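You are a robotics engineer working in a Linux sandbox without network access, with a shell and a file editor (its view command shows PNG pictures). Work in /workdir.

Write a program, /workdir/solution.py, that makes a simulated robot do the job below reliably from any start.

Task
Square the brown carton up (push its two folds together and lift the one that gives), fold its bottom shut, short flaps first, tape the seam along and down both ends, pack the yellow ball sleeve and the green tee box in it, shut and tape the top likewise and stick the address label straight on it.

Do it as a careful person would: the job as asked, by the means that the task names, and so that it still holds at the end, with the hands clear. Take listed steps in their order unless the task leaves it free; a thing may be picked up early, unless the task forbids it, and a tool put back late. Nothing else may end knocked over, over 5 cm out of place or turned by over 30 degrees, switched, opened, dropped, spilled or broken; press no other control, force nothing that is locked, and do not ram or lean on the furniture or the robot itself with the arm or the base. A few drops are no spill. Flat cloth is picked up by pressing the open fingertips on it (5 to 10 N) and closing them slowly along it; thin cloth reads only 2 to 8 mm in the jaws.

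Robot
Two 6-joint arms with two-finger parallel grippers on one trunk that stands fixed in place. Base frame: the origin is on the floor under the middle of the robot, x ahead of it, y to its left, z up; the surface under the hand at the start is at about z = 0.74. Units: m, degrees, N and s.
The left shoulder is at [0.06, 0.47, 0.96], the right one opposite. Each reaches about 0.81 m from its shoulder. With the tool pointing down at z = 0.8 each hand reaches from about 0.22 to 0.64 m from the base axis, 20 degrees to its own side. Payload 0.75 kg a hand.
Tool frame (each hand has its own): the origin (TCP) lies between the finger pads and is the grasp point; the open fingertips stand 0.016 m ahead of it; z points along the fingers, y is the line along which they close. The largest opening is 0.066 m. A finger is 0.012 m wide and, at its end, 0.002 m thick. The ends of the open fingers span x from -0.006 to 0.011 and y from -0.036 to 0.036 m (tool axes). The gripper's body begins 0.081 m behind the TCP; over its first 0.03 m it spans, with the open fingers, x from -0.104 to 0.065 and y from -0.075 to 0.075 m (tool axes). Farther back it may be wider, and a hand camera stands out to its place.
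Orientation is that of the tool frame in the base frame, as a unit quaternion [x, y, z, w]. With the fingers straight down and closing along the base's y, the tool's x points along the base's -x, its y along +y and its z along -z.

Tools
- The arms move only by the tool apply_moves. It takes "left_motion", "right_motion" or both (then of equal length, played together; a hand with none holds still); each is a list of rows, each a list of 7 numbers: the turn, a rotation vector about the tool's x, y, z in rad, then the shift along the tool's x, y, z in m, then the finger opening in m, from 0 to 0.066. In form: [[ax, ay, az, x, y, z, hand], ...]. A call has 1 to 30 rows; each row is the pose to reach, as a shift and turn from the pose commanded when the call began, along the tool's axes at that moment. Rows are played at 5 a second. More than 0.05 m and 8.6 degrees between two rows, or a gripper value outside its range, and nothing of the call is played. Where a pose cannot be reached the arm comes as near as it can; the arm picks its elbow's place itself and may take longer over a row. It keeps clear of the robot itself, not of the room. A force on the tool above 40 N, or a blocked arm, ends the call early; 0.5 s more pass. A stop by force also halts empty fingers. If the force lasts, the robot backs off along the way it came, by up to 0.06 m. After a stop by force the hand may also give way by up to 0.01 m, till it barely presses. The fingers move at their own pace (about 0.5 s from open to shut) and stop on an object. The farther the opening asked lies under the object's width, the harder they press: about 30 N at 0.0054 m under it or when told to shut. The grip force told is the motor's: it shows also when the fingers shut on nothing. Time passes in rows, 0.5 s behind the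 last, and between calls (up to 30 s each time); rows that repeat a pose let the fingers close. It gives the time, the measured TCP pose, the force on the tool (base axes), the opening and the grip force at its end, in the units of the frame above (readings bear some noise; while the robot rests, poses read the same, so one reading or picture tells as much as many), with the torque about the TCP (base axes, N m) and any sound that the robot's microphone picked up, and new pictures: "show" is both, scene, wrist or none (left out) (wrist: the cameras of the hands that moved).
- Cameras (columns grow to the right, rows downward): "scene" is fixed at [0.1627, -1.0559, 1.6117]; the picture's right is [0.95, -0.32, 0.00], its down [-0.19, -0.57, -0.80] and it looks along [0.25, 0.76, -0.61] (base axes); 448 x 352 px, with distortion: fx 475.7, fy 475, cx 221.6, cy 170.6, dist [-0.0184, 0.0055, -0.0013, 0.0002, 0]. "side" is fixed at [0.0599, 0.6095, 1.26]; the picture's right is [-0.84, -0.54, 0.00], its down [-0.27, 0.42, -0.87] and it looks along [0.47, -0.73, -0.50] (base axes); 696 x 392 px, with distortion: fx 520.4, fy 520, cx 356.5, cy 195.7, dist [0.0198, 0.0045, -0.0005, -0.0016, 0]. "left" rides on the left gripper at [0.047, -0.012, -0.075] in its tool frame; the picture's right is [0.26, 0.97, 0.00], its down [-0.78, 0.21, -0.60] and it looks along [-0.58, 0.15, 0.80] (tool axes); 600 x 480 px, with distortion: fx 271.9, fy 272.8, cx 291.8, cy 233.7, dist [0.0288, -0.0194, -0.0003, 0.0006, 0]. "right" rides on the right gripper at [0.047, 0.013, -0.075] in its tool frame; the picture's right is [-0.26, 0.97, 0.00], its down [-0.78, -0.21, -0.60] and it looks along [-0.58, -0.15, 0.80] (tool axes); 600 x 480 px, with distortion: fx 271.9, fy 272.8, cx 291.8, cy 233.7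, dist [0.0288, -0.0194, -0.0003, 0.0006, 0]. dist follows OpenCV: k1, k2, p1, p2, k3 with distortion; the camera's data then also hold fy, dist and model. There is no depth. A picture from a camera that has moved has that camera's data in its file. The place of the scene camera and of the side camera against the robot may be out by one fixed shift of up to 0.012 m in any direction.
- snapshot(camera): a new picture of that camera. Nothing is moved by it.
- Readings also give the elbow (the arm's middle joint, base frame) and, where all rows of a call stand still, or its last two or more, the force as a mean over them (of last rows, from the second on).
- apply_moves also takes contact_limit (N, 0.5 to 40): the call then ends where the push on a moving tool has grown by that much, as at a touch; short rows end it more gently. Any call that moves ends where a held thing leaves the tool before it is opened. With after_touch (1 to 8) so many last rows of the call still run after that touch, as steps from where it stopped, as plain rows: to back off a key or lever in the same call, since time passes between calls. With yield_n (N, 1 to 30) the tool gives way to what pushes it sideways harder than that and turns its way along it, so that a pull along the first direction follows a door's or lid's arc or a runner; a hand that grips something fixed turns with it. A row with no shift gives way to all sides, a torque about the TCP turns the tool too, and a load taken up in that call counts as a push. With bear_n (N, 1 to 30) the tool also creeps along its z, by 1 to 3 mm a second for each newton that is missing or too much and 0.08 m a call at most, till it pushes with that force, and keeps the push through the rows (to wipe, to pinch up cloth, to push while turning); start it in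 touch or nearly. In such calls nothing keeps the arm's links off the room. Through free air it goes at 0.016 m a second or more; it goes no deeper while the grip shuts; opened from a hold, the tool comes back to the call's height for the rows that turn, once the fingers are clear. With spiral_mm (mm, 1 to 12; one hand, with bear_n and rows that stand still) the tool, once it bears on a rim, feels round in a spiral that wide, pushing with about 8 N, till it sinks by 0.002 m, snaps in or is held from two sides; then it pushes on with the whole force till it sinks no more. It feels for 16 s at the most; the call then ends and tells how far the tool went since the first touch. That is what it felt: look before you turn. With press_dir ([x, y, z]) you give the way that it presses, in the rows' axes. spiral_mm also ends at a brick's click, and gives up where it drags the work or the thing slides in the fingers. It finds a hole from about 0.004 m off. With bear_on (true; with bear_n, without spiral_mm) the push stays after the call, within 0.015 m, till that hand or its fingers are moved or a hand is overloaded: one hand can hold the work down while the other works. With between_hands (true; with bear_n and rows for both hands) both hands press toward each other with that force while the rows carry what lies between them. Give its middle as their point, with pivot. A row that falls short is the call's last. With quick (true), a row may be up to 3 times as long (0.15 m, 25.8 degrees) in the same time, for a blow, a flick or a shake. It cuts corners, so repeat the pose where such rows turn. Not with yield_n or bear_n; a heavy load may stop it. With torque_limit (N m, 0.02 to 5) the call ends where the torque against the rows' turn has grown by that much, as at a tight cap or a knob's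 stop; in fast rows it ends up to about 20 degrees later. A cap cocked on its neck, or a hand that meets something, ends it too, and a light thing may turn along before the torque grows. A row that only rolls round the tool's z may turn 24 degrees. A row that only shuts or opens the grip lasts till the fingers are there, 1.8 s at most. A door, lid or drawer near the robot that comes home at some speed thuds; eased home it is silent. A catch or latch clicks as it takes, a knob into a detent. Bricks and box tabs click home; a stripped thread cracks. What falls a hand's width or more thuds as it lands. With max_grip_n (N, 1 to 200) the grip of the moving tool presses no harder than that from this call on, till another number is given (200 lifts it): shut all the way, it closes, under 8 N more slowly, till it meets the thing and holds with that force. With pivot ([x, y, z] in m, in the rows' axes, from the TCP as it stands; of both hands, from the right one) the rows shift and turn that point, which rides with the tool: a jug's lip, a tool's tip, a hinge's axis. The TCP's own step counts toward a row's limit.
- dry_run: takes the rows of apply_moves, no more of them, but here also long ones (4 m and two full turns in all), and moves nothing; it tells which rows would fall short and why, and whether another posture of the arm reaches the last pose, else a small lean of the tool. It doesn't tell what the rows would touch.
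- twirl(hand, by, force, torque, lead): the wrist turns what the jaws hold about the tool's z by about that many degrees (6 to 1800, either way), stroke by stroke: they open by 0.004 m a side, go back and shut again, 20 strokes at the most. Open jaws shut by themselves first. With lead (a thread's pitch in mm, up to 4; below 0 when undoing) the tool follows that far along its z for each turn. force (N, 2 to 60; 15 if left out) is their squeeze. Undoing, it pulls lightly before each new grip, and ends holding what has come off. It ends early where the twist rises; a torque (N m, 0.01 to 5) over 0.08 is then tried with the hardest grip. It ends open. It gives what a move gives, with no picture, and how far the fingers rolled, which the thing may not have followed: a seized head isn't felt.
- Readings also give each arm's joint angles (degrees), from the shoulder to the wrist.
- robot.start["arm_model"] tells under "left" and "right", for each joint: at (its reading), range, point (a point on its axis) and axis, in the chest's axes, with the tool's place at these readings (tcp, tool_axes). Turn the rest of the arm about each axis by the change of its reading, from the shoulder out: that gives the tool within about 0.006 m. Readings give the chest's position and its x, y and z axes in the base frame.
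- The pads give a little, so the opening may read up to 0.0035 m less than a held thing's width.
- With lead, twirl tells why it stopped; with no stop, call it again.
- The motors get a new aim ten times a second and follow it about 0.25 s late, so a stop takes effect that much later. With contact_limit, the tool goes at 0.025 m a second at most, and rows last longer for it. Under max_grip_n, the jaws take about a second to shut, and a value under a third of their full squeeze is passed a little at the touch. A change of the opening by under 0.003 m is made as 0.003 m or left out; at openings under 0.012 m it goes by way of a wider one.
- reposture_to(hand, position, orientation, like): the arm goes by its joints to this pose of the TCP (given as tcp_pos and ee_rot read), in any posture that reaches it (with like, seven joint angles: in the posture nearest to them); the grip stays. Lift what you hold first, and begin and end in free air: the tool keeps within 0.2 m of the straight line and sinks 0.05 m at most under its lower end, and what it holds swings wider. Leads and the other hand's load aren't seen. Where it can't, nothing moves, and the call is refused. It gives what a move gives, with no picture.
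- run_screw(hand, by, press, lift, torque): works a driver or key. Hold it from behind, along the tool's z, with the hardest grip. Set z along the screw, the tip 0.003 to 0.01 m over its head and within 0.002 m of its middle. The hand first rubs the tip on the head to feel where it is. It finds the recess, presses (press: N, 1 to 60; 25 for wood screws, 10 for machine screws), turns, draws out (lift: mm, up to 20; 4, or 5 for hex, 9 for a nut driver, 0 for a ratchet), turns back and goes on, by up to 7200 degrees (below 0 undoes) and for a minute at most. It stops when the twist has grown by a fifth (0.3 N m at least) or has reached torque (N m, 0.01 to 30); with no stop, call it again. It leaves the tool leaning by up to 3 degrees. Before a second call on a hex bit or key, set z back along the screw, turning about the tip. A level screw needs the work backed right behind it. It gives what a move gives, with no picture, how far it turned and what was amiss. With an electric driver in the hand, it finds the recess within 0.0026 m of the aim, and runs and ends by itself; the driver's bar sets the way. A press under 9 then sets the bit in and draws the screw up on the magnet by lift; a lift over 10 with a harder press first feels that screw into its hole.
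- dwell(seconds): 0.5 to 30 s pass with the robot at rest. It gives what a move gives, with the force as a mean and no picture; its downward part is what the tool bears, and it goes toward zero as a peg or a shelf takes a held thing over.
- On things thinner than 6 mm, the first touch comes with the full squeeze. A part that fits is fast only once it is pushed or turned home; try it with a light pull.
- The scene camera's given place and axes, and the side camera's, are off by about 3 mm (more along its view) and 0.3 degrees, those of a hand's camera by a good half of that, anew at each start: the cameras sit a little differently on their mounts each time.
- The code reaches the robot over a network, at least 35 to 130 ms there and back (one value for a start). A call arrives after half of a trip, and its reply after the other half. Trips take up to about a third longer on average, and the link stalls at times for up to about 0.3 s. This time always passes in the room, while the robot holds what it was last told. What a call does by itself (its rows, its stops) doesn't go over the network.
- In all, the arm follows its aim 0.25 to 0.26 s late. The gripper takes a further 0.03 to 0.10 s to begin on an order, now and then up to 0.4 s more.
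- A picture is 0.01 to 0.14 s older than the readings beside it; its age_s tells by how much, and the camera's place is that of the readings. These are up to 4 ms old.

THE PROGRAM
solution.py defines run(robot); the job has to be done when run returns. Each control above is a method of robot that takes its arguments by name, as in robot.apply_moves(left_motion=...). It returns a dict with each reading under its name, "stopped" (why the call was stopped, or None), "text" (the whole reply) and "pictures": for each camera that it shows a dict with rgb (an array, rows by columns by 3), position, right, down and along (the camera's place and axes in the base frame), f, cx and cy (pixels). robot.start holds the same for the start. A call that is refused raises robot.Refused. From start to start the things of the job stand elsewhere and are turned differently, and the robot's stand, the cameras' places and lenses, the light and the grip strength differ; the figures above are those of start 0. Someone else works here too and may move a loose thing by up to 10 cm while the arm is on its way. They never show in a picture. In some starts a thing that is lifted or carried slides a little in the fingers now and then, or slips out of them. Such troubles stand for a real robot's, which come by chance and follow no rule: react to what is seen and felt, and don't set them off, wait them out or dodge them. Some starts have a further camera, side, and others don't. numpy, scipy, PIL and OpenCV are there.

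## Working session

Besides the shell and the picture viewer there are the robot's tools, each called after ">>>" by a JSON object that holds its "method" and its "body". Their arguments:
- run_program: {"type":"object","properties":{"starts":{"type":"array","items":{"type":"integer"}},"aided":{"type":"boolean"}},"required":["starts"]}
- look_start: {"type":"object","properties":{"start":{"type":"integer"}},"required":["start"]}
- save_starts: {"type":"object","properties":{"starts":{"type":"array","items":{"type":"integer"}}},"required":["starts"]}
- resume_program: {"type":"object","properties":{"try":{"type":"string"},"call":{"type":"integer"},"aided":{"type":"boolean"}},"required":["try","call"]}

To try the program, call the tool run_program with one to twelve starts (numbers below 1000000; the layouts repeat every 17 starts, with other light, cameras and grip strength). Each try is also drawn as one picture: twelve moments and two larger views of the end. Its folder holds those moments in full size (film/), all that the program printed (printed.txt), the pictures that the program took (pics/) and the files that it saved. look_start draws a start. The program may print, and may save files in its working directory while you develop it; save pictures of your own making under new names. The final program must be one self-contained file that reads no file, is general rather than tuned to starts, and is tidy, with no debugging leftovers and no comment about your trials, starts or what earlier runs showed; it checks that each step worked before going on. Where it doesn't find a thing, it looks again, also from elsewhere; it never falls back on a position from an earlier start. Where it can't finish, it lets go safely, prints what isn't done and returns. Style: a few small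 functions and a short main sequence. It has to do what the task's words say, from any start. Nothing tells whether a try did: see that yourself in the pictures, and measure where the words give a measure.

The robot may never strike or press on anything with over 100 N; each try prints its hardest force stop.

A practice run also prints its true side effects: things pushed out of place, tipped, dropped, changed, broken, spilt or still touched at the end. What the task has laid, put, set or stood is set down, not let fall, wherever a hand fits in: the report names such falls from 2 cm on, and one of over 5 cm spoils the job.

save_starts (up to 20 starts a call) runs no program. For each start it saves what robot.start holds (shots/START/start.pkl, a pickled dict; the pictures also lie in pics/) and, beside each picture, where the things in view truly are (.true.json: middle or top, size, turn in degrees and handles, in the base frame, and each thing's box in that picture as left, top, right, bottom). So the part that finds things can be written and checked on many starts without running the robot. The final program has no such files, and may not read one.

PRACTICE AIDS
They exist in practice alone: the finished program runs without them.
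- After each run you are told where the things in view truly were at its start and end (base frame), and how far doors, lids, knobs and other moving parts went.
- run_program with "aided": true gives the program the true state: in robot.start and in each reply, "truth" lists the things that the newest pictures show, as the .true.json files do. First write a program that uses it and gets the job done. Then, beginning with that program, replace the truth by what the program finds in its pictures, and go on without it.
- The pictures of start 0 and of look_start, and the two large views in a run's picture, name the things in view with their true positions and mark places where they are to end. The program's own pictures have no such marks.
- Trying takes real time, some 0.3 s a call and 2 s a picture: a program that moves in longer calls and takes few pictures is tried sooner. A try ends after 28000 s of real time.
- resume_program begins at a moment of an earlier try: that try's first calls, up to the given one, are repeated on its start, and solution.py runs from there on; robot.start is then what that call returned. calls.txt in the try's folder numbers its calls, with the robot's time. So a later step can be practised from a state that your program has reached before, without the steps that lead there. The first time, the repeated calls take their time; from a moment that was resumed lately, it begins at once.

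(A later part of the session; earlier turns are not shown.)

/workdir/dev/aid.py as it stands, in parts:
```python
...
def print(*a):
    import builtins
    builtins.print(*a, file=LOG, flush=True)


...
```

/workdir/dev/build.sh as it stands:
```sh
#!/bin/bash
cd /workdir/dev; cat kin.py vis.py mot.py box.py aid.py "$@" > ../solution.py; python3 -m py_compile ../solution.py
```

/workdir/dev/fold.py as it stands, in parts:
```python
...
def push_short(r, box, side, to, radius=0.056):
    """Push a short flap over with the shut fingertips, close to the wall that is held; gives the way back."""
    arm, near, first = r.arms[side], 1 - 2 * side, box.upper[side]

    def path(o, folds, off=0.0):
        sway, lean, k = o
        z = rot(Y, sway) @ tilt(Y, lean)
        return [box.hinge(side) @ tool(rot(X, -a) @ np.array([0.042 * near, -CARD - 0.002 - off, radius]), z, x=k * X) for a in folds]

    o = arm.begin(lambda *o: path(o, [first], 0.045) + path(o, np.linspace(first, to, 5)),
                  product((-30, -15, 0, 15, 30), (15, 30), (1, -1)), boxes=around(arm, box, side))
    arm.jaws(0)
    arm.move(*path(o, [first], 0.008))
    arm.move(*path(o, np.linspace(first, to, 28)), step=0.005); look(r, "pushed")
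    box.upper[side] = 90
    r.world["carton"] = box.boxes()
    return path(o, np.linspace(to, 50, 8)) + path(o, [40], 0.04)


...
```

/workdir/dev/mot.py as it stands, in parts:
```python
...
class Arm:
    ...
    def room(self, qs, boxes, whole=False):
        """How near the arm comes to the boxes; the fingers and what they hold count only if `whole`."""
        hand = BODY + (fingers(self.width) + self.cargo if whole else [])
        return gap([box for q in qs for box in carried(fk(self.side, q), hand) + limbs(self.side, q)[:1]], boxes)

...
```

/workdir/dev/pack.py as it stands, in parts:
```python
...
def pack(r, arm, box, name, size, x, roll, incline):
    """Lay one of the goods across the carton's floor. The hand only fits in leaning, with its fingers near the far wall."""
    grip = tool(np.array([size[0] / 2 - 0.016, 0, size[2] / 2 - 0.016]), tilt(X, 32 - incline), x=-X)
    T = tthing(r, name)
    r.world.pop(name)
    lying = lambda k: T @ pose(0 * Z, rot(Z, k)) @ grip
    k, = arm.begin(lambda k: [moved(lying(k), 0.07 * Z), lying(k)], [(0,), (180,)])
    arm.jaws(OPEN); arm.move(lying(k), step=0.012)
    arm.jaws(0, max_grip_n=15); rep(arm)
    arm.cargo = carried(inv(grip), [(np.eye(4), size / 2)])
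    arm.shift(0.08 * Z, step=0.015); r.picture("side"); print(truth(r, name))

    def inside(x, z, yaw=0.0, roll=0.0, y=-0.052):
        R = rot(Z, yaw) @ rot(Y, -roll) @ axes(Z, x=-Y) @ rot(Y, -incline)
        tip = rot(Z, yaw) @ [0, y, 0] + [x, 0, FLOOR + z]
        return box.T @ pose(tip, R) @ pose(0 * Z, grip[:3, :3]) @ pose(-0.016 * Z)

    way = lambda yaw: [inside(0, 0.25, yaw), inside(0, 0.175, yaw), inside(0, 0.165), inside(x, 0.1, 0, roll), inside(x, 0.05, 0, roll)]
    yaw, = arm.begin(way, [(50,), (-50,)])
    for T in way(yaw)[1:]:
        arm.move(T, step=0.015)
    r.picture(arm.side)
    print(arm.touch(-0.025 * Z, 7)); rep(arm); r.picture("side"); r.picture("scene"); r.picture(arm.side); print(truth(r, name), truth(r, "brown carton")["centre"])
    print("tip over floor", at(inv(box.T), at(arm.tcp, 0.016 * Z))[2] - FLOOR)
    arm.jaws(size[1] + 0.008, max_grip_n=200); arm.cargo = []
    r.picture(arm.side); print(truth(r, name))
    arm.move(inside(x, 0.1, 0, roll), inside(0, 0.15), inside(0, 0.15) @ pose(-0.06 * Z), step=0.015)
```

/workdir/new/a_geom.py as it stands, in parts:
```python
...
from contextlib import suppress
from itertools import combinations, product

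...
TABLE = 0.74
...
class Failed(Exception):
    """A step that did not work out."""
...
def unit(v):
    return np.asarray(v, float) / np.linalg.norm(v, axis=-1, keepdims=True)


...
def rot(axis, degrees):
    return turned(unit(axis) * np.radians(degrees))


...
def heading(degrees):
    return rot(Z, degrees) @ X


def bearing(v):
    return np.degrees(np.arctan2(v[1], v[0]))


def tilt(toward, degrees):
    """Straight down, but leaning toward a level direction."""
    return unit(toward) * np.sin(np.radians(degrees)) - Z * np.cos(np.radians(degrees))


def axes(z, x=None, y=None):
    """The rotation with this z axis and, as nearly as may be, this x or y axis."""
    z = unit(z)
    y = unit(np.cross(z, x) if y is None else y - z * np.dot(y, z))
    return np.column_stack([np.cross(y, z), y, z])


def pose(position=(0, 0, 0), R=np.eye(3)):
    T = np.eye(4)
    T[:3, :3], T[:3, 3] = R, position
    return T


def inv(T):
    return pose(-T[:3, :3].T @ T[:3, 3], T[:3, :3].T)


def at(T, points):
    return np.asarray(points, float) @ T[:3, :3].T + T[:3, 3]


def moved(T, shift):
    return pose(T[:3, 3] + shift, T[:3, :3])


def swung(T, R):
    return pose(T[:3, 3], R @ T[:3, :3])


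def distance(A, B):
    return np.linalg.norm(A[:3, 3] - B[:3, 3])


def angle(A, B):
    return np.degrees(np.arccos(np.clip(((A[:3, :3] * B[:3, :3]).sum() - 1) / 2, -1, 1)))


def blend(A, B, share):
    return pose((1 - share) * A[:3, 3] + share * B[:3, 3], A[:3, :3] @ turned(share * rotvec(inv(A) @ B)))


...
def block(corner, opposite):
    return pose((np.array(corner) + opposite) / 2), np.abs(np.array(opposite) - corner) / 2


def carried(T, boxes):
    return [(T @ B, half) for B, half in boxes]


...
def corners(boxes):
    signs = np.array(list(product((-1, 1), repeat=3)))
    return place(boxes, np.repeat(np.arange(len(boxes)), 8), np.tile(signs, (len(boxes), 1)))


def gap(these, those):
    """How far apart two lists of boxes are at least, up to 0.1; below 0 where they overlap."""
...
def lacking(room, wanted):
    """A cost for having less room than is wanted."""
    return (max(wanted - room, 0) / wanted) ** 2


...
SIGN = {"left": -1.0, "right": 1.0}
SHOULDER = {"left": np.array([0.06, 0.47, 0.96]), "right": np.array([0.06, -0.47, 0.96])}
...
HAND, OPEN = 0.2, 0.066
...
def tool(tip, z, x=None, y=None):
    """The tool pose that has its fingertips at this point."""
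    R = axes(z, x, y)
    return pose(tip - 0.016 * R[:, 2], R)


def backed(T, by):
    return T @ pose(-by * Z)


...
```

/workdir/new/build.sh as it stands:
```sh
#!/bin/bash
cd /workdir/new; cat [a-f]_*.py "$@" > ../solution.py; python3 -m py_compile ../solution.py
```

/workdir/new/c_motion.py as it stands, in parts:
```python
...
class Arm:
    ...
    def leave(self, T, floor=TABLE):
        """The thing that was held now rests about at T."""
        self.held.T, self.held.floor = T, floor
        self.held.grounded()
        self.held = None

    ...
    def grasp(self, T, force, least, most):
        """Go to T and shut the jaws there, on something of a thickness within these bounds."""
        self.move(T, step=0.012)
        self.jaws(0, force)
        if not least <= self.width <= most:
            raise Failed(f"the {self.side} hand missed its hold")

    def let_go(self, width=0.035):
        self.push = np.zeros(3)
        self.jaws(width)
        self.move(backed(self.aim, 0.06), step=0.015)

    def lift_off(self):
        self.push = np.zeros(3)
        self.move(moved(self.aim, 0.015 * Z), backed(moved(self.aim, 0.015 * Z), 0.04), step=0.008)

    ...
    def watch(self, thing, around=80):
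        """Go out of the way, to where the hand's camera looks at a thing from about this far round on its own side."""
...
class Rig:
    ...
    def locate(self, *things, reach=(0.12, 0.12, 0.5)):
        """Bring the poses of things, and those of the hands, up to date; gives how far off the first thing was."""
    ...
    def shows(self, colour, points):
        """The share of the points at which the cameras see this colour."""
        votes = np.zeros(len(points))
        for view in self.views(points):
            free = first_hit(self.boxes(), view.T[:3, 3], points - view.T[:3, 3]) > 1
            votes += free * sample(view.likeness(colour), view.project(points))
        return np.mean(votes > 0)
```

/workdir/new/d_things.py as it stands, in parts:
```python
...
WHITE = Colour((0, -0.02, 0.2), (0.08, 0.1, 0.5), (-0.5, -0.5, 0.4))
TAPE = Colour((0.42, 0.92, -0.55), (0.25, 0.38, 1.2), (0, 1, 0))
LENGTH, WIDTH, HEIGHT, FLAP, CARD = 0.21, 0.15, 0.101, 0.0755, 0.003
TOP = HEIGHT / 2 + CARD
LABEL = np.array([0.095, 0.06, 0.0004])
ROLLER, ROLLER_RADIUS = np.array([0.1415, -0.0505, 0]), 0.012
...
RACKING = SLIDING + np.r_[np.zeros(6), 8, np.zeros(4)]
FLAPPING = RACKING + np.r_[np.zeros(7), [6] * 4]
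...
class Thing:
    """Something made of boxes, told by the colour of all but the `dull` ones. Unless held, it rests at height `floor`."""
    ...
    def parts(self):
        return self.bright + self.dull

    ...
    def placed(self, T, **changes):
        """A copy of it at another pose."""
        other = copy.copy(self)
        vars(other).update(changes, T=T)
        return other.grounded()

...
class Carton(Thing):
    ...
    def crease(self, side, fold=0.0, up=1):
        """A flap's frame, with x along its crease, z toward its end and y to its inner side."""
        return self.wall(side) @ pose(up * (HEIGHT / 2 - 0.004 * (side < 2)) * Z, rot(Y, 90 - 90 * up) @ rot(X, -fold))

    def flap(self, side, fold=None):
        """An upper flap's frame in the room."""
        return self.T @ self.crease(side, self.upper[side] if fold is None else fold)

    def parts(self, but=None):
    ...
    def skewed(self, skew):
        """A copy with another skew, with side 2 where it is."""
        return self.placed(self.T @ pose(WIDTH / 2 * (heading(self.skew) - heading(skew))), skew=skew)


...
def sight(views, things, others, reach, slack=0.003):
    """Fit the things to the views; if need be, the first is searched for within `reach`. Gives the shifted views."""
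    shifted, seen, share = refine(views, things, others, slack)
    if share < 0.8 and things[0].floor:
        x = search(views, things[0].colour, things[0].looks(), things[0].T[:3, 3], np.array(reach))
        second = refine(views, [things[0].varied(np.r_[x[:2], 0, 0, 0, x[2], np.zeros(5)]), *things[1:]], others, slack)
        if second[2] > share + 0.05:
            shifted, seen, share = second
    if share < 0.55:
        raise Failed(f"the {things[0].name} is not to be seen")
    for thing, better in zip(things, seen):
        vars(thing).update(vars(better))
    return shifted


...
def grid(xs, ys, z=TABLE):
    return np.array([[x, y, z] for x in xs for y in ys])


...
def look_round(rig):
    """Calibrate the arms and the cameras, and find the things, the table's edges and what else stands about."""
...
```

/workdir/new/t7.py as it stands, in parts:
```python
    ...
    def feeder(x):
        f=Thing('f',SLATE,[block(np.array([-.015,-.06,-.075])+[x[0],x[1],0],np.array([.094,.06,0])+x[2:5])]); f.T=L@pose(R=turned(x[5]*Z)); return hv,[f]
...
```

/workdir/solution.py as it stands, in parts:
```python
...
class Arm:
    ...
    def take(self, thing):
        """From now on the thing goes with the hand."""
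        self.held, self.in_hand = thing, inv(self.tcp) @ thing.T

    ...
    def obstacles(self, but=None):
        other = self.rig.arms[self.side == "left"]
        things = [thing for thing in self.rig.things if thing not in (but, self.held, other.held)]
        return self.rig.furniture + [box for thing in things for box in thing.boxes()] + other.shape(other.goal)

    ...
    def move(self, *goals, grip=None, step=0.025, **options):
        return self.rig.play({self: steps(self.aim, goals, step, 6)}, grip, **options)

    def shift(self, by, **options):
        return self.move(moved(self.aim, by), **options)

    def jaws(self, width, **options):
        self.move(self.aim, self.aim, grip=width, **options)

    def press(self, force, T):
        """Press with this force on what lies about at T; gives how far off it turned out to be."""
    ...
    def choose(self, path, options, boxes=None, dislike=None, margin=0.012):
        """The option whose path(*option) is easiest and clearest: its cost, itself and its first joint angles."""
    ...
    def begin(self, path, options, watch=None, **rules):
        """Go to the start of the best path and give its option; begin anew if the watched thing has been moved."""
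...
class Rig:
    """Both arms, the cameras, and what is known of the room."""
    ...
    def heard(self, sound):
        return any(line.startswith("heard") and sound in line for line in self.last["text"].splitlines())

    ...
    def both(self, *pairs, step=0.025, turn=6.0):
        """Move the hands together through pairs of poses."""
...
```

```bash
cd /workdir/new && sed -i 's/    if share < 0.8 and things\[0\].floor:/    if share < 0.8:/' d_things.py && cat > e_steps.py <<'EOF'


# ---------------------------------------------------------------- setting down, and trying again

def put_down(arm, place):
    """Set down what the hand holds, and let go."""
    hand, held = place @ inv(arm.in_hand), arm.held
    arm.begin(lambda: [moved(hand, 0.07 * Z), hand], margin=0.004)
    arm.move(moved(hand, 0.012 * Z))
    arm.leave(place)
    arm.move(moved(hand, 0.002 * Z), step=0.003)
    arm.jaws(min(arm.width + 0.025, OPEN))
    arm.shift(0.07 * Z, step=0.015)
    return held


def withdraw(arm):
    """Put back what the hand holds, and get it clear of whatever it touches."""
    arm.push = np.zeros(3)
    with suppress(Failed):
        if arm.held:
            put_down(arm, arm.origin)
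        else:
            arm.let_go(max(arm.width, 0.035))


def seek(rig, thing, arms):
    """Look for a thing with these hands, from several sides if need be."""
    for around, reach in ((80, (0.12, 0.12, 0.8)), (40, (0.3, 0.3, 1.6)), (110, (0.5, 0.5, 1.6))):
        with suppress(Failed):
            for arm in arms:
                arm.watch(thing, around)
            return rig.locate(thing, reach=reach)
    raise Failed(f"the {thing.name} is lost")


def attempt(step, rig, thing, *more, arms=None):
    """Do a step on a thing; where that fails, get the hands clear, look again and begin the step anew."""
    for _ in range(3):
        try:
            return step(rig, thing, *more)
        except Failed as why:
            print(f"Beginning a step anew, as {why}.")
        for arm in arms or rig.arms:
            withdraw(arm)
        seek(rig, thing, arms or rig.arms)
    return step(rig, thing, *more)


def slide(rig, carton, goal):
    """Drag the carton to a pose, with the right hand's fingertips pressed on its top."""
    arm, goal = rig.right, carton.placed(goal).T

    def path(lean, k):
        top, along = np.r_[carton.T[:2, 3], corners(carton.boxes())[:, 2].max()], carton.T[:3, 0]
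        T = tool(top, tilt(along, lean), x=k * along)
        return [moved(T, 0.05 * Z), T, goal @ inv(carton.T) @ T]

    for _ in range(8):
        if distance(carton.T, goal) < 0.015 and angle(carton.T, goal) < 6:
            return
        _, start, end = path(*arm.begin(path, product((0, 10), (1, -1)), carton, OPEN))
        offset = arm.press(-8 * Z, start)
        circles = max(round(angle(start, end) / 12 - distance(start, end) / 0.1), 0)
        arm.move(*[moved(blend(start, end, s), offset + 0.015 * (heading(360 * circles * s + 180) + X))
                   for s in np.linspace(0, 1, 12 * circles + 2)[1:]], step=0.01)
        carton.T = blend(pose(goal[:3, 3], carton.T[:3, :3]), goal, 0.7)
        arm.lift_off()
        rig.locate(carton, reach=(0.05, 0.05, 0.6))
    raise Failed("the carton does not slide into place")


# ---------------------------------------------------------------- squaring the carton

def fold(skew):
    """Where the fold that gives is, in the frame of the wall that lies on the table."""
    return LENGTH / 2 * X + WIDTH * heading(skew)


def on_lying(carton, tip, lean, x):
    """A tool pose given in the frame of the wall that lies on the table: x toward the fold that gives, y up."""
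    return carton.T @ carton.wall(2) @ tool(tip, rot(Z, lean) @ -Y, x=x)


def at_low_fold(carton, off=0.0):
    return on_lying(carton, np.array([-LENGTH / 2 - 0.001 - off, -CARD, 0]), 45, -Z)


def at_high_fold(carton, skew, off=0.0):
    return on_lying(carton, fold(skew) + [0.005 + off, 0.001, 0], -38, X)


def on_upper_wall(carton, skew, side):
    along, lean = {"left": (0.16, 35), "right": (0.04, -17)}[side]
    return on_lying(carton, fold(skew) + [-along, 0.005, 0], lean, SIGN[side] * X)


def from_above(*path):
    return [moved(path[0], 0.06 * Z), *path]


def push_folds(rig, carton):
    """Push the two folds together and lift the one that gives, till the walls stand upright."""
    left, right = rig.arms
    first = carton.skew if carton.skew > 10 else 0
    left.begin(lambda: from_above(at_low_fold(carton, 0.012)), work=carton, width=0.0, margin=0.005)
    right.begin(lambda: from_above(at_high_fold(carton, first, 0.012), at_high_fold(carton, 90)), work=carton, width=OPEN)
    low = moved(at_low_fold(carton), left.press(-4 * Z, at_low_fold(carton, 0.012)))
    offset = np.zeros(3) if first else right.press(-4 * Z, at_high_fold(carton, 0, 0.012))
    right.move(moved(at_high_fold(carton, first, 0.012), offset), step=0.01)
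    foot = (carton.T @ carton.wall(2))[:3, :3]
    for skew, force in ((0, 0), (0, 22), (0, 22), (3, 22), (10, 22), (20, 22), (40, 12), (60, 10), (75, 10), (88, 6)):
        if skew >= first:
            right.push = force * foot @ unit(-LENGTH / 2 * X - fold(skew) - 0.05 * Y * (skew > 20))
            left.push, right.push = -right.push * [1, 1, 0] - 3 * Z, right.push - 3 * Z * (skew == 0)
            rig.both(*[(low, moved(at_high_fold(carton, skew), offset))] * 2, step=0.005 if skew < 40 else 0.01)
    vars(carton).update(vars(carton.skewed(91)), spread=RACKING)
    left.push, right.push = np.zeros(3), -2 * foot[:, 0] - 11 * Z
    rig.both(*[(left.aim, right.aim)] * 3)
    left.shift(0.015 * Z - 0.02 * foot[:, 0], step=0.005)


def overbend(rig, carton):
    """While the left hand keeps the walls up, the right one takes over and bends them on, for they spring back."""
    left, right = rig.arms

    def top(side, skew=None):
        return on_upper_wall(carton, skew or carton.skew, side)

    left.begin(lambda: from_above(top("left")), work=carton, width=OPEN)
    if carton.skew < 75:
        raise Failed("the fold did not give")
    left.press(-10 * Z, top("left"))
    right.push = np.zeros(3)
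    right.move(moved(right.aim, 0.015 * Z), moved(top("right"), 0.015 * Z), step=0.008)
    offset = right.press(-10 * Z, top("right"))
    left.lift_off()
    left.watch(carton, 100)
    for skew in (100, 110, 120, 130, 134):
        right.push = carton.T[:3, 0] - np.interp(skew, (100, 120), (10, 3)) * Z
        right.move(moved(top("right", skew), offset), step=0.01)
    right.push = np.zeros(3)
    right.move(*[moved(top("right", skew), offset) for skew in range(130, 75, -5)], step=0.01)
    vars(carton).update(vars(carton.skewed(80)))
    right.lift_off()


def square(rig, carton):
    if carton.skew < 10:
        slide(rig, carton, rig.squaring_place)
    push_folds(rig, carton)
    overbend(rig, carton)
    rig.locate(carton)
    if carton.skew < 65:
        raise Failed("the carton fell flat again")


def over_edge(x, lean, k):
    """The tool's pose in a flap's frame, with the jaws over the flap's end."""
    return tool(np.array([x, -CARD / 2, FLAP - 0.028]), rot(Y, lean) @ -Z, y=k * Y)


def standing_up(carton, place, lean, k):
    """The path of the hand that takes the lying carton by its topmost flap and stands it at a place."""
    goal, hold = carton.placed(place).T, carton.crease(3) @ over_edge(0, lean, k)
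    taken = carton.T @ swung(hold, rot(X, 15))
    halfway = blend(carton.T, goal, 0.4)
    halfway[2, 3] = TABLE + 0.19
    return [backed(taken, 0.06), taken, halfway @ hold, moved(goal, 0.045 * Z) @ hold, moved(goal, 0.001 * Z) @ hold]


STANDING_UP = list(product((-10, -20, -35, -50, -65), (1, -1)))


def stand_up(rig, carton):
    arm = rig.right
    path = partial(standing_up, carton, rig.bench)
    _, taken, *rest = path(*arm.begin(path, STANDING_UP, carton, 0.04, dislike=lambda lean, k: abs(lean + 20) / 100))
    arm.grasp(taken, 22, 0.001, 0.014)
    arm.take(carton)
    arm.move(*rest, step=0.012)
    arm.leave(rig.bench)
    carton.spread = FLAPPING
    arm.let_go()


# ---------------------------------------------------------------- folding the flaps

def beside(rig, arm, side):
    """What the hand has to keep clear of while it works on a flap."""
    return arm.obstacles(rig.carton) + carried(rig.carton.T, rig.carton.parts(but=side))


def take_flap(arm, T):
    arm.grasp(T, 22, 0.001, 0.012)


def hold(rig, carton, arm, place):
    """Take the near long flap and slide the carton to a place."""
    def path(lean, k):
        hand = carton.crease(2, carton.upper[2]) @ over_edge(0.07 * SIGN[arm.side], lean * SIGN[arm.side], k)
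        return [backed(carton.T @ hand, 0.06), carton.T @ hand, carton.placed(place).T @ hand]

    option = arm.begin(path, product((15, 30, 45, 60), (1, -1)), carton, 0.035, dislike=lambda lean, k: ((lean - 35) / 60) ** 2)
    _, start, end = path(*option)
    take_flap(arm, start)
    arm.move(moved(end, 0.002 * Z), end, step=0.01)
    carton.T = carton.placed(place).T


def crease_short(rig, carton):
    """Break the right short flap's crease by bending it in the jaws, or else a push on it would rack the walls."""
    arm = rig.right

    def bent(x, lean, k, folds):
        return [moved(carton.flap(1, a), 0.002 * Z) @ over_edge(x, lean, k) for a in folds]

    def path(x, lean, k, to):
        poses = bent(x, lean, k, np.linspace(carton.upper[1], to, 4))
        return [backed(poses[0], 0.06), *poses]

    *grip, to = arm.begin(path, product((-0.035, 0, 0.035), range(-45, 46, 15), (1, -1), (36, 42, 48)), carton, 0.035,
                          boxes=beside(rig, arm, 1), dislike=lambda x, lean, k, to: (lean / 90) ** 2 - to / 25)
    take_flap(arm, path(*grip, to)[1])
    arm.move(*bent(*grip, np.r_[np.linspace(carton.upper[1], to, 12), np.linspace(to, 20, 5)]))
    carton.upper[1] = 20
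    arm.let_go()


def push_short(rig, carton, side, to):
    """Push a short flap over with the shut fingertips, close to the wall that is held; gives the way back."""
    arm, near = rig.arms[side], 1 - 2 * side

    def pushing(option, folds, off=0.0):
        sway, lean, k = option
        tips = [rot(X, -a) @ [0.042 * near, -CARD - 0.002 - off, 0.056] for a in folds]
        return [carton.flap(side, 0) @ tool(tip, rot(Y, sway) @ tilt(Y, lean), x=k * X) for tip in tips]

    def path(*option):
        return pushing(option, [carton.upper[side]], 0.045) + pushing(option, np.linspace(carton.upper[side], to, 5))

    option = arm.begin(path, product(range(-30, 31, 15), (15, 30), (1, -1)), carton, 0.0, boxes=beside(rig, arm, side))
    arm.move(*pushing(option, [carton.upper[side]], 0.008))
    arm.move(*pushing(option, np.linspace(carton.upper[side], to, 28)), step=0.005)
    carton.upper[side] = 90
    return pushing(option, np.linspace(to, 50, 8)) + pushing(option, [40], 0.04)


def pinch_short(rig, carton):
    """Pinch the right short flap down against its wall, so that it springs back no further than shut."""
    arm = rig.right

    def path(x, sway, k):
        return [carton.flap(1, 0) @ tool(np.array([x, y, z]), rot(Y, -sway) @ -Z, x=k * X)
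                for y, z in ((0.018, 0.07), (0.018, -0.026), (0, -0.026))]

    above, wide, narrow = path(*arm.begin(path, product((0.015, 0.03, 0.04, 0.05), (10, 20, 30), (1, -1)), carton, OPEN,
                                          look=False, boxes=beside(rig, arm, 1), margin=0.02))
    arm.move(wide, step=0.008)
    with suppress(Failed):  # the flap's end slips along the pad, which the robot may take for a loss
        arm.move(*[blend(wide, narrow, s) for s in (0.25, 0.5, 0.75)], grip=[0.055, 0.045, 0.035])
    with suppress(Failed):
        arm.move(narrow, narrow, grip=0.009)
    with suppress(Failed):
        arm.move(*[blend(narrow, wide, s) for s in (0.5, 1, 1)], grip=[0.04, 0.055, 0.055])
    arm.move(wide, above, grip=0.055)
    carton.upper[1] = 90


def bend_long(rig, carton, side, back_to):
    """The right hand takes a long flap by its side edge, bends it over and eases it back a way; it keeps hold."""
    arm, end = rig.right, 1 if side == 2 else -1

    def bent(lean, k, folds):
        hand = tool(np.array([end * (LENGTH / 2 - 0.023), -CARD / 2, 0.06]), rot(Y, end * lean) @ -Z, y=k * Y)
        return [carton.flap(side, a) @ hand for a in folds]

    def path(*grip):
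        poses = bent(*grip, np.linspace(carton.upper[side], 78, 4))
        return [backed(poses[0], 0.06), *poses]

    grip = arm.begin(path, product((60, 75, 90, 105), (1, -1)), carton, 0.035, boxes=beside(rig, arm, side),
                     dislike=lambda lean, k: ((lean - 90) / 60) ** 2)
    take_flap(arm, path(*grip)[1])
    if side == 2:
        carton.T = carton.placed(rig.bench).T
        arm.move(path(*grip)[1], step=0.01)
    arm.move(*bent(*grip, np.r_[np.linspace(carton.upper[side], 78, 16), np.linspace(78, back_to, 6)]))
    carton.upper[side] = back_to - 3


def on_flaps(rig, carton, way):
    """Bring the left hand over the seam; gives its poses on a way of places across and above the seam."""
    def path(lean, k):
        return [carton.T @ tool(np.array([0.065, y, TOP + z]), tilt(-X, lean), y=k * Y) for y, z in way]

    return path(*rig.left.begin(path, product((30, 40, 45), (1, -1)), carton, OPEN, dislike=lambda lean, k: -lean / 100))


def press_flaps(rig, carton, T):
    if rig.left.press(-15 * Z, T)[2] > 0.008:
        raise Failed("the flaps do not lie flat")
    carton.upper[:] = 90


def shut_right(rig, carton):
    """Fold the right short flap in, while the left hand holds the carton."""
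    if not carton.lower.any() and carton.upper[1] < 12:
        crease_short(rig, carton)
    hold(rig, carton, rig.left, rig.bench)
    rig.right.move(*push_short(rig, carton, 1, 110), step=0.01)
    carton.upper[1] = 56
    pinch_short(rig, carton)


def shut_left(rig, carton):
    """Fold the left short flap in, and the far long flap over it, which then keeps it from coming up."""
    hold(rig, carton, rig.right, rig.bench)
    rig.left.let_go()
    way_back = push_short(rig, carton, 0, 99)
    rig.right.let_go()
    bend_long(rig, carton, 3, 33)
    rig.right.let_go()
    rig.left.move(*way_back, step=0.01)
    rig.left.watch(carton)


def shut_long(rig, carton):
    """Fold the near long flap over, and press both long flaps down with the left hand, which stays there."""
    bend_long(rig, carton, 2, 62)
    _, *over, half, flat = on_flaps(rig, carton, ((-0.027, 0.097), (-0.027, 0.055), (-0.004, 0.044), (0.002, 0.025), (0, 0.002)))
    rig.left.move(*over, step=0.008)
    rig.left.push = -6 * Z
    rig.left.move(half, step=0.004)
    rig.right.let_go(0.025)
    press_flaps(rig, carton, flat)


def shut(rig, carton):
    for step in (shut_right, shut_left, shut_long):
        attempt(step, rig, carton)


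# ---------------------------------------------------------------- taping

def take_gun(rig, gun):
    """Take the gun by the front of its handle; as it is lifted, it tips till the handle's end bears on the hand."""
    arm = rig.right
    taken = tool(np.array([-0.046, -0.018, -0.016]), tilt(X, 34), x=-X)
    arm.begin(lambda: from_above(gun.T @ taken), work=gun, width=0.045, margin=0.002)
    arm.grasp(gun.T @ taken, 200, 0.012, 0.026)
    arm.take(gun)
    arm.in_hand = inv(tool(np.array([-0.051, -0.019, -0.0186]), tilt(X, 38), x=-X))
    arm.shift(0.12 * Z, step=0.01)


def rolling(rig, x, z, lean=0.0, pry=0.0):
    """The tool's pose with the gun upright and its roller x along the seam and z above the carton's top."""
    R = rot(Y, lean) @ axes(Y, x=-Z)
    T = pose(np.array([x, 0, TOP + z]) - R @ ROLLER, R) @ inv(rig.right.in_hand)
    return rig.carton.T @ swung(T, rot(Y, -pry))


WALL, TAPE_START, TAPE_END = -LENGTH / 2 - CARD - ROLLER_RADIUS, -0.048, 0.03


def roll_up(rig, carton):
    """Stick the tape's end on the right wall and roll it up to the wall's edge."""
    arm, hand = rig.right, partial(rolling, rig)
    arm.begin(lambda: [hand(WALL - 0.04, 0.02), hand(WALL, TAPE_START, 8), hand(WALL, TAPE_START, 8, 18), hand(WALL, 0.012),
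                       hand(TAPE_END, 0.012), hand(TAPE_END, 0.11, -25)], work=carton, look=False)
    rig.locate(carton, rig.gun)
    arm.move(hand(WALL - 0.04, 0.02), hand(WALL - 0.02, TAPE_START, 8))
    arm.push = 4 * carton.T[:3, 0]
    for pry in range(8, 24, 3):
        arm.move(hand(WALL, TAPE_START, 8, pry), step=0.005)
        if rig.heard("rip"):
            break
    arm.move(hand(WALL, TAPE_START, 8, pry + 2), hand(WALL, 0.002, 8, pry + 2), step=0.003)
    arm.push = np.zeros(3)
    arm.move(hand(WALL - 0.003, 0.004, 8), hand(WALL, 0.026, 4), step=0.005)


def roll_along(rig, carton):
    """Roll the tape on along the seam to beyond its middle, and cut it."""
    arm, hand = rig.right, partial(rolling, rig)
    rig.locate(carton, rig.gun)
    arm.move(hand(WALL + 0.024, 0.024), hand(WALL + 0.024, 0.016), step=0.005)
    offset = arm.press(-9 * Z, hand(WALL + 0.024, ROLLER_RADIUS))
    arm.move(moved(hand(TAPE_END, ROLLER_RADIUS), offset), step=0.008)
    arm.push = np.zeros(3)
    arm.move(hand(TAPE_END, 0.04), hand(TAPE_END, 0.11, -25), step=0.01)
    rig.locate(carton, rig.gun)


def tape_strip(rig, gun):
    """Lay a strip from the right wall to beyond the seam's middle, while the left hand holds the flaps down."""
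    take_gun(rig, gun)
    roll_up(rig, rig.carton)
    roll_along(rig, rig.carton)
    put_down(rig.right, rig.right.origin)
    rig.right.watch(rig.carton)
    top = grid(np.arange(-0.1, 0.015, 0.005), (-0.01, 0.01), TOP + 0.001)
    wall = np.array([[-LENGTH / 2 - CARD - 0.001, y, TOP - down] for y in (-0.01, 0.01) for down in np.arange(0.005, 0.04, 0.004)])
    if min(rig.shows(TAPE, at(rig.carton.T, points)) for points in (top, wall)) < 0.85:
        raise Failed("the tape has gaps")


def squeeze(rig, carton, way, holds, options, force, dislike=None):
    """Squeeze the carton between the hands and lead it along way(); a hold gives a hand's pose on it at a step of that."""
    hands = []
    for arm, grip in zip(rig.arms, holds):
        def path(*option):
            return [T @ grip(k, *option, off) for k, T, off in
                    [(0, way()[0], 0.05), *[(k, T, 0) for k, T in enumerate(way())], (-1, way()[-1], 0.05)]]

        option = arm.begin(path, options, carton, OPEN, boxes=arm.obstacles(carton), dislike=dislike)
        hands.append(lambda k, off, grip=grip, option=option: carton.T @ grip(k, *option, off))
    rig.both(*[[hand(0, off) for hand in hands] for off in (0.05, 0.004)], step=0.01)
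    for k, carton.T in [(0, carton.T), *enumerate(way())]:
        pair = [hand(k, 0) for hand in hands]
        rig.right.push = force * unit((at(pair[0], 0.016 * Z) - at(pair[1], 0.016 * Z)) * [1, 1, 0])
        rig.left.push = -rig.right.push
        rig.both(pair, step=0.012, turn=4)
    rig.left.push = rig.right.push = np.zeros(3)
    rig.both([hand(-1, 0.006) for hand in hands], step=0.003)
    rig.both([hand(-1, 0.05) for hand in hands], step=0.01)


def at_corner(out, _, roll, lean, k, off):
    """The open fingertips astride one of the carton's upright edges; `out` is the level way out of that corner."""
    R = rot(out, roll) @ axes(tilt(-out, 90 - lean), y=k * np.cross(Z, out))
    inward = OPEN / 2 * np.cos(np.radians(roll)) - 0.007 * np.sin(np.radians(lean))
    corner = np.sign(out) * [LENGTH / 2 + CARD, WIDTH / 2 + CARD, 0] + (HEIGHT / 2 - 0.016 - OPEN / 2 * abs(R[2, 1])) * Z
    return tool(corner + (off - inward) * out, R[:, 2], y=R[:, 1])


def turn(rig, carton, to):
    """Turn the shut carton on the bench to this angle, by two opposite corners."""
    def way():
        return [blend(carton.T, carton.placed(swung(rig.bench, rot(Z, to))).T, s) for s in np.linspace(0, 1, 5)]

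    out = max(map(heading, (45, 135, 225, 315)), key=lambda corner: way()[2][1, :3] @ corner)
    squeeze(rig, carton, way, [partial(at_corner, out), partial(at_corner, -out)],
            list(product(range(-30, 31, 15), (35, 50, 62), (1, -1))), 6,
            lambda roll, lean, k: abs(roll) / 200 + abs(lean - 45) / 100)
    seek(rig, carton, rig.arms)
    if angle(carton.T, swung(rig.bench, rot(Z, to))) > 12:
        raise Failed("the carton did not turn far enough")


def hold_shut(rig, carton):
    press_flaps(rig, carton, on_flaps(rig, carton, ((0, 0.05), (0, 0.003)))[1])


def tape(rig, carton):
    """Tape the seam in two halves, with a half turn of the carton between them."""
    carton.spread = RACKING
    attempt(tape_strip, rig, rig.gun, arms=[rig.right])
    rig.left.lift_off()
    attempt(turn, rig, carton, 90)
    attempt(turn, rig, carton, 180)
    carton.T = carton.T @ pose(R=rot(Z, 180))
    attempt(hold_shut, rig, carton)
    attempt(tape_strip, rig, rig.gun, arms=[rig.right])
    rig.left.lift_off()


def flip(rig, carton):
    """Turn the carton over about its seam, between the open fingertips of both hands."""
    turns = np.linspace(0, 180, 7)
    leans = 11 * np.cos(np.radians(np.r_[0, turns, 180]))

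    def way():
        over = [swung(rig.bench, rot(Y, a)) for a in turns]
        return [carton.T, *[moved(T, 0.195 * Z) for T in over], moved(over[-1], (TOP - 0.002) * Z)]

    def on_wall(side, step, k, off):
        tip = np.array([0, -CARD - off - 0.007 * abs(np.sin(np.radians(leans[step]))), -0.008])
        return carton.wall(side) @ tool(tip, rot(X, -leans[step]) @ Y, y=k * X)

    squeeze(rig, carton, way, [partial(on_wall, 0), partial(on_wall, 1)], [(1,), (-1,)], 10)
    vars(carton).update(vars(carton.placed(rig.bench, skew=90.0, upper=np.zeros(4), lower=np.full(4, 90.0))),
                        spread=FLAPPING * (np.arange(11) != 6))
    seek(rig, carton, rig.arms)


# ---------------------------------------------------------------- the goods

def astride(thing, along, lean, turn_by, depth=0.016):
    """The tool's pose in the frame of one of the goods, with the jaws on its long sides."""
    (_, half), = thing.bright
    return pose(R=rot(Z, turn_by)) @ tool(np.array([along * (half[0] - 0.016), 0, half[2] - depth]), tilt(X, lean), x=-X)


def pick(arm, thing, grips):
    """Take one of the goods by the best of these grips, and lift it."""
    def path(*grip):
        return from_above(thing.T @ astride(thing, *grip))

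    above, taken = path(*arm.begin(path, grips, thing, OPEN, dislike=lambda along, lean, *_: abs(lean) / 200 + abs(along) / 4))
    across = 2 * thing.bright[0][1][1]
    arm.grasp(taken, 15, across - 0.006, across + 0.002)
    arm.take(thing)
    arm.move(above, step=0.015)


def unfit(rig, thing, T):
    """How badly this place suits one of the goods while the carton is worked on."""
    boxes = carried(T, thing.parts())
    x, y, _ = corners(boxes).T
    return (lacking(gap(boxes, rig.work_room), 0.02) ** 0.5 + lacking(gap(boxes, rig.boxes(thing)), 0.04)
            + lacking(min(x.min() - rig.near_edge, rig.left_end - y.max()), 0.012)
            + lacking(0.62 - np.linalg.norm((T[:3, 3] - SHOULDER["left"])[:2]), 0.05) ** 0.5)


def park(rig, thing):
    """Move one of the goods out of the way; where the left hand cannot reach it, the right one passes it on."""
    grips = list(product((0,), range(-45, 46, 15), (0, 180), (0.02,)))
    places = [(pose(p, rot(Z, a)),) for a in range(0, 360, 45)
              for p in grid(np.arange(0.25, 0.64, 0.03), np.arange(-0.02, 0.5, 0.03), thing.T[2, 3])]
    for arm in (rig.left, rig.right, rig.left):
        cost, *_ = arm.choose(lambda *grip: from_above(thing.T @ astride(thing, *grip)), grips, thing)
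        if cost < 2.5 and unfit(rig, thing, thing.T) > 0.3:
            pick(arm, thing, grips)
            _, place, _ = arm.choose(lambda T: from_above(T @ inv(arm.in_hand)), places,
                                     dislike=lambda T: 4 * unfit(rig, thing, T) + np.linalg.norm(T[:2, 3] - [0.42, 0.28]))
            put_down(arm, *place or [arm.origin])
            rig.locate(thing)
            if arm is rig.right:
                arm.watch(rig.carton)
    if unfit(rig, thing, thing.T) > 1.5:
        raise Failed(f"the {thing.name} is still in the way")


def pack(rig, thing, along, roll, incline):
    """Lay one of the goods across the carton's floor. The hand only fits in leaning, with its fingers near the far wall."""
    arm, carton, floor = rig.left, rig.carton, 0.0055 - HEIGHT / 2

    def inside(x, height, yaw=0.0, rolled=0.0):
        R = rot(Z, yaw) @ rot(Y, -rolled)
        return carton.T @ tool(rot(Z, yaw) @ [0, -0.052, 0] + [x, 0, floor + height], R @ tilt(-Y, 32), x=R @ Y)

    def path(yaw):
        return [inside(0, 0.25, yaw), inside(0, 0.175, yaw), inside(0, 0.165), inside(along, 0.1, 0, roll), inside(along, 0.05, 0, roll)]

    pick(arm, thing, [(1, 32 - incline, a) for a in (0, 180)])
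    yaw, = arm.begin(path, [(50,), (-50,)], carton)
    arm.move(*path(yaw), step=0.015)
    arm.shift(-0.025 * Z, contact_limit=7)
    arm.leave(pose(thing.T[:3, 3], axes(Z, x=thing.T[:3, 0])), carton.T[2, 3] + floor)
    arm.jaws(arm.width + 0.011)
    arm.move(inside(along, 0.1, 0, roll), inside(0, 0.15), backed(inside(0, 0.15), 0.08), step=0.015)
    rig.things.remove(thing)


def fill(rig, carton):
    attempt(hold, rig, carton, rig.left, rig.packing_place)
    rig.left.let_go()
    attempt(pack, rig, rig.sleeve, 0.039, 9, 3)
    attempt(pack, rig, rig.tees, -0.023, 0, 12)


# ---------------------------------------------------------------- the label

def on_label(sway, k):
    """The tool's pose in the label's frame, with the jaws over the label's free end."""
    R = rot(Y, 15) @ rot(Z, -sway)
    return tool(np.array([0.015 - LABEL[0] / 2, 0.018 * np.sin(np.radians(sway)), 0]), R @ X, y=k * R @ Z)


def label_place(carton):
    return carton.T @ pose([0, 0.039, TOP], rot(Z, 180))


def laying(place, grip, height, ahead=0.0):
    """The tool's pose while it lowers the label to a place, far end first."""
    held = (0.015 - LABEL[0] / 2) * X
    return place @ pose(held + [ahead, 0, height], rot(Y, 8)) @ pose(-held) @ on_label(*grip)


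def peel(rig, feeder):
    """Take the label from the feeder, with the carton slid out of the way for that; gives the grip."""
    arm, carton = rig.left, rig.carton
    on_bench = label_place(carton.placed(rig.bench))

    def path(*grip):
        T = feeder.T @ on_label(*grip)
        return [backed(T, 0.05), T, *[moved(T, feeder.T[:3, :3] @ by) for by in ([-0.003, 0, 0.015], [-0.023, 0, 0.045], [-0.05, 0, 0.1])]]

    def awkward(place):
        boxes = carton.placed(place).boxes()
        return (arm.choose(path, grips, feeder, arm.obstacles(carton) + boxes)[0] + lacking(gap(boxes, rig.boxes(carton)), 0.03)
                + distance(place, rig.bench))

    grips = [grip for grip in product((0, 20, 35, 50), (1, -1))
             if arm.choose(lambda: [laying(on_bench, grip, 0.005)], boxes=FURNITURE)[0] < 3]
    slide(rig, carton, min([moved(rig.bench, -aside * Y) for aside in np.arange(0, 0.32, 0.02)], key=awkward))
    rig.right.watch(carton)
    grip = arm.begin(path, grips, feeder, 0.024, dislike=lambda sway, k: abs(sway - 20) / 100)
    _, taken, *peeled = path(*grip)
    arm.grasp(taken, 200, -1, 0.003)
    arm.take(Thing("label", WHITE, feeder.bright).placed(feeder.T, floor=None))
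    arm.move(*peeled, step=0.005)
    return grip


def stick_label(rig, feeder):
    """Lay the label on a long flap, hold its far half down while the left hand lets go, and press it on."""
    (left, right), carton = rig.arms, rig.carton
    grip = peel(rig, feeder)
    label = left.held
    slide(rig, carton, rig.bench)
    right.watch(carton)
    left.begin(lambda: [laying(label_place(carton), grip, height) for height in (0.09, 0.005)], work=carton)
    left.move(laying(label_place(carton), grip, 0.045))
    label.T = label.T @ pose(-0.007 * Z, rot(Y, 9))
    rig.locate(label, carton, reach=(0.025, 0.025, 0.2))
    place = label_place(carton)
    off = inv(place) @ label.T
    aimed = place @ inv(pose(off[:3, 3] * [1, 1, 0], rot(Z, bearing(off[:, 0]))))
    left.move(laying(aimed, grip, 0.045), laying(aimed, grip, 0.025, 0.004), laying(aimed, grip, 0.005), step=0.005)
    left.leave(place, place[2, 3])

    def pad(x, lean, k):
        return place @ tool(np.array([x, 0, 0.003]), tilt(-X, lean), y=k * Y)

    option = right.begin(lambda *option: from_above(pad(0.03, *option), pad(0, *option)), product((25, 35), (1, -1)), carton,
                         0.028, look=False)
    offset = right.press(-6 * Z, pad(0.03, *option))
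    with suppress(Failed):
        left.move(*[moved(left.aim, 0.004 * Z)] * 2, grip=0.008)
    left.move(moved(left.aim, -0.03 * place[:3, 0]), step=0.004, grip=0.008)
    left.shift(0.05 * Z - 0.05 * place[:3, 0])
    left.watch(carton)
    for x in np.linspace(0.04, -0.04, 7):
        right.push = np.zeros(3)
        right.move(moved(right.aim, 0.006 * Z), moved(pad(x, *option), offset + 0.006 * Z))
        right.push = -8 * Z
        right.move(*[moved(pad(x, *option), offset)] * 2)
    right.lift_off()
    right.watch(carton)
    rig.locate(label, carton)
    return label


def label_carton(rig, carton):
    off = inv(label_place(carton)) @ attempt(stick_label, rig, rig.feeder).T
    if abs(bearing(off[:, 0])) > 8:
        raise Failed("the label lies askew")


# ---------------------------------------------------------------- where to work

def standing(x, y):
    return pose([x, y, TABLE], axes(Z, x=Y))


def turning_room(place):
    return [(place @ pose(0.13 * Z, rot(Z, a)), np.array([0.127, 0.034, 0.13])) for a in range(0, 180, 30)]


def carton_room(place):
    return carried(place, [block([-0.108, -0.078, 0], [0.108, 0.078, 0.18])])


def best_place(rig, fixed, room, wish):
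    """The place near the wished one where the standing carton has its room(place) and stays on the table."""
    def cost(place):
        return (lacking(gap(room(place), fixed), 0.025) + lacking(place[0, 3] - rig.near_edge - 0.07, 0.035)
                + np.abs(place[:2, 3] - wish) @ [2, 4])

    return min([standing(*wish + shift[:2]) for shift in grid(np.arange(-0.12, 0.1, 0.01), np.arange(-0.1, 0.04, 0.01))], key=cost)


def squaring_room(rig, flat):
    """What the flat carton sweeps on its way to where it lies, and what it sweeps as it is squared there."""
    return ([box for s in (0.25, 0.5, 0.75) for box in flat.placed(blend(rig.carton.T, flat.T, s)).boxes()],
            [box for skew in (flat.skew, 90, 135) for box in flat.skewed(skew).boxes()])


def squaring_cost(rig, fixed, place):
    flat = rig.carton.placed(place)
    cost = sum(lacking(gap(boxes, fixed), 0.02) for boxes in squaring_room(rig, flat))
    cost += lacking(min(at(place, [x, 0, 0.04])[0] for x in (-0.2, 0.2)) - rig.near_edge, 0.02)
    cost += angle(place, rig.carton.T) / 100 + distance(place, rig.bench)
    for arm, path, options in (
            (rig.left, lambda: [at_low_fold(flat, 0.012)], [()]),
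            (rig.left, lambda: [on_upper_wall(flat, 90, "left")], [()]),
            (rig.right, lambda: [at_high_fold(flat, skew, 0.012) for skew in (0, 45, 90)], [()]),
            (rig.right, lambda: [on_upper_wall(flat, skew, "right") for skew in (80, 135)], [()]),
            (rig.right, partial(standing_up, flat.skewed(80), rig.bench), STANDING_UP)):
        if cost < 4:
            cost += arm.choose(path, options, boxes=fixed)[0]
        else:
            return np.inf
    return cost


def plan_places(rig):
    """Choose where the carton is folded and taped, packed, and squared, and what room all that takes."""
    things, rig.things = rig.things, [rig.feeder, rig.gun]
    fixed = rig.furniture[1:] + rig.boxes()
    rig.bench = best_place(rig, fixed, turning_room, np.array([0.41, -0.04]))
    rig.packing_place = best_place(rig, fixed, carton_room, np.array([rig.bench[0, 3], 0.03]))
    places = [pose(p, rot(Z, a) @ axes(-X, x=Y)) for a in range(-20, 41, 10)
              for p in grid(np.arange(0.32, 0.52, 0.02), np.arange(-0.32, -0.09, 0.025))]
    rig.squaring_place = min(places, key=partial(squaring_cost, rig, fixed))
    flat, rig.things = rig.carton.placed(rig.squaring_place), things
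    rig.work_room = (turning_room(rig.bench) + carton_room(rig.packing_place) + sum(squaring_room(rig, flat), [])
                     + carried(rig.bench, [block([0, -0.08, 0], [0.24, 0.08, 0.1])])
                     + carried(flat.T @ flat.wall(2), [block([-0.25, 0, -0.06], [0, 0.1, 0.06])]))


def clear_bench(rig, _):
    plan_places(rig)
    for thing in sorted((rig.sleeve, rig.tees), key=lambda thing: -thing.T[1, 3]):
        attempt(park, rig, thing)
    rig.left.watch(rig.carton)
EOF
cat > f_main.py <<'EOF'


# ---------------------------------------------------------------- the job

JOB = [("clear the bench", clear_bench),
       ("square the carton", partial(attempt, square)),
       ("stand it up", partial(attempt, stand_up)),
       ("shut its bottom", shut),
       ("tape its bottom", tape),
       ("turn it over", partial(attempt, flip)),
       ("pack it", fill),
       ("shut its top", shut),
       ("tape its top", tape),
       ("stick the label on", label_carton)]


def find_things(rig):
    for _ in range(2):
        with suppress(Failed):
            return look_round(rig)
    look_round(rig)


def run(robot):
    rig, done = Rig(robot), 0
    try:
        find_things(rig)
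        for _, step in JOB:
            step(rig, rig.carton)
            done += 1
    except (Failed, robot.Refused) as why:
        print(f"Stopped, as {why}. Not done: {', '.join(what for what, _ in JOB[done:])}.")
        for arm in rig.arms:
            withdraw(arm)
EOF
sed -i 's/^from itertools import/from functools import partial\nfrom itertools import/' a_geom.py; ./build.sh; wc ../solution.py
```

```text
 1835 10436 83323 ../solution.py
```

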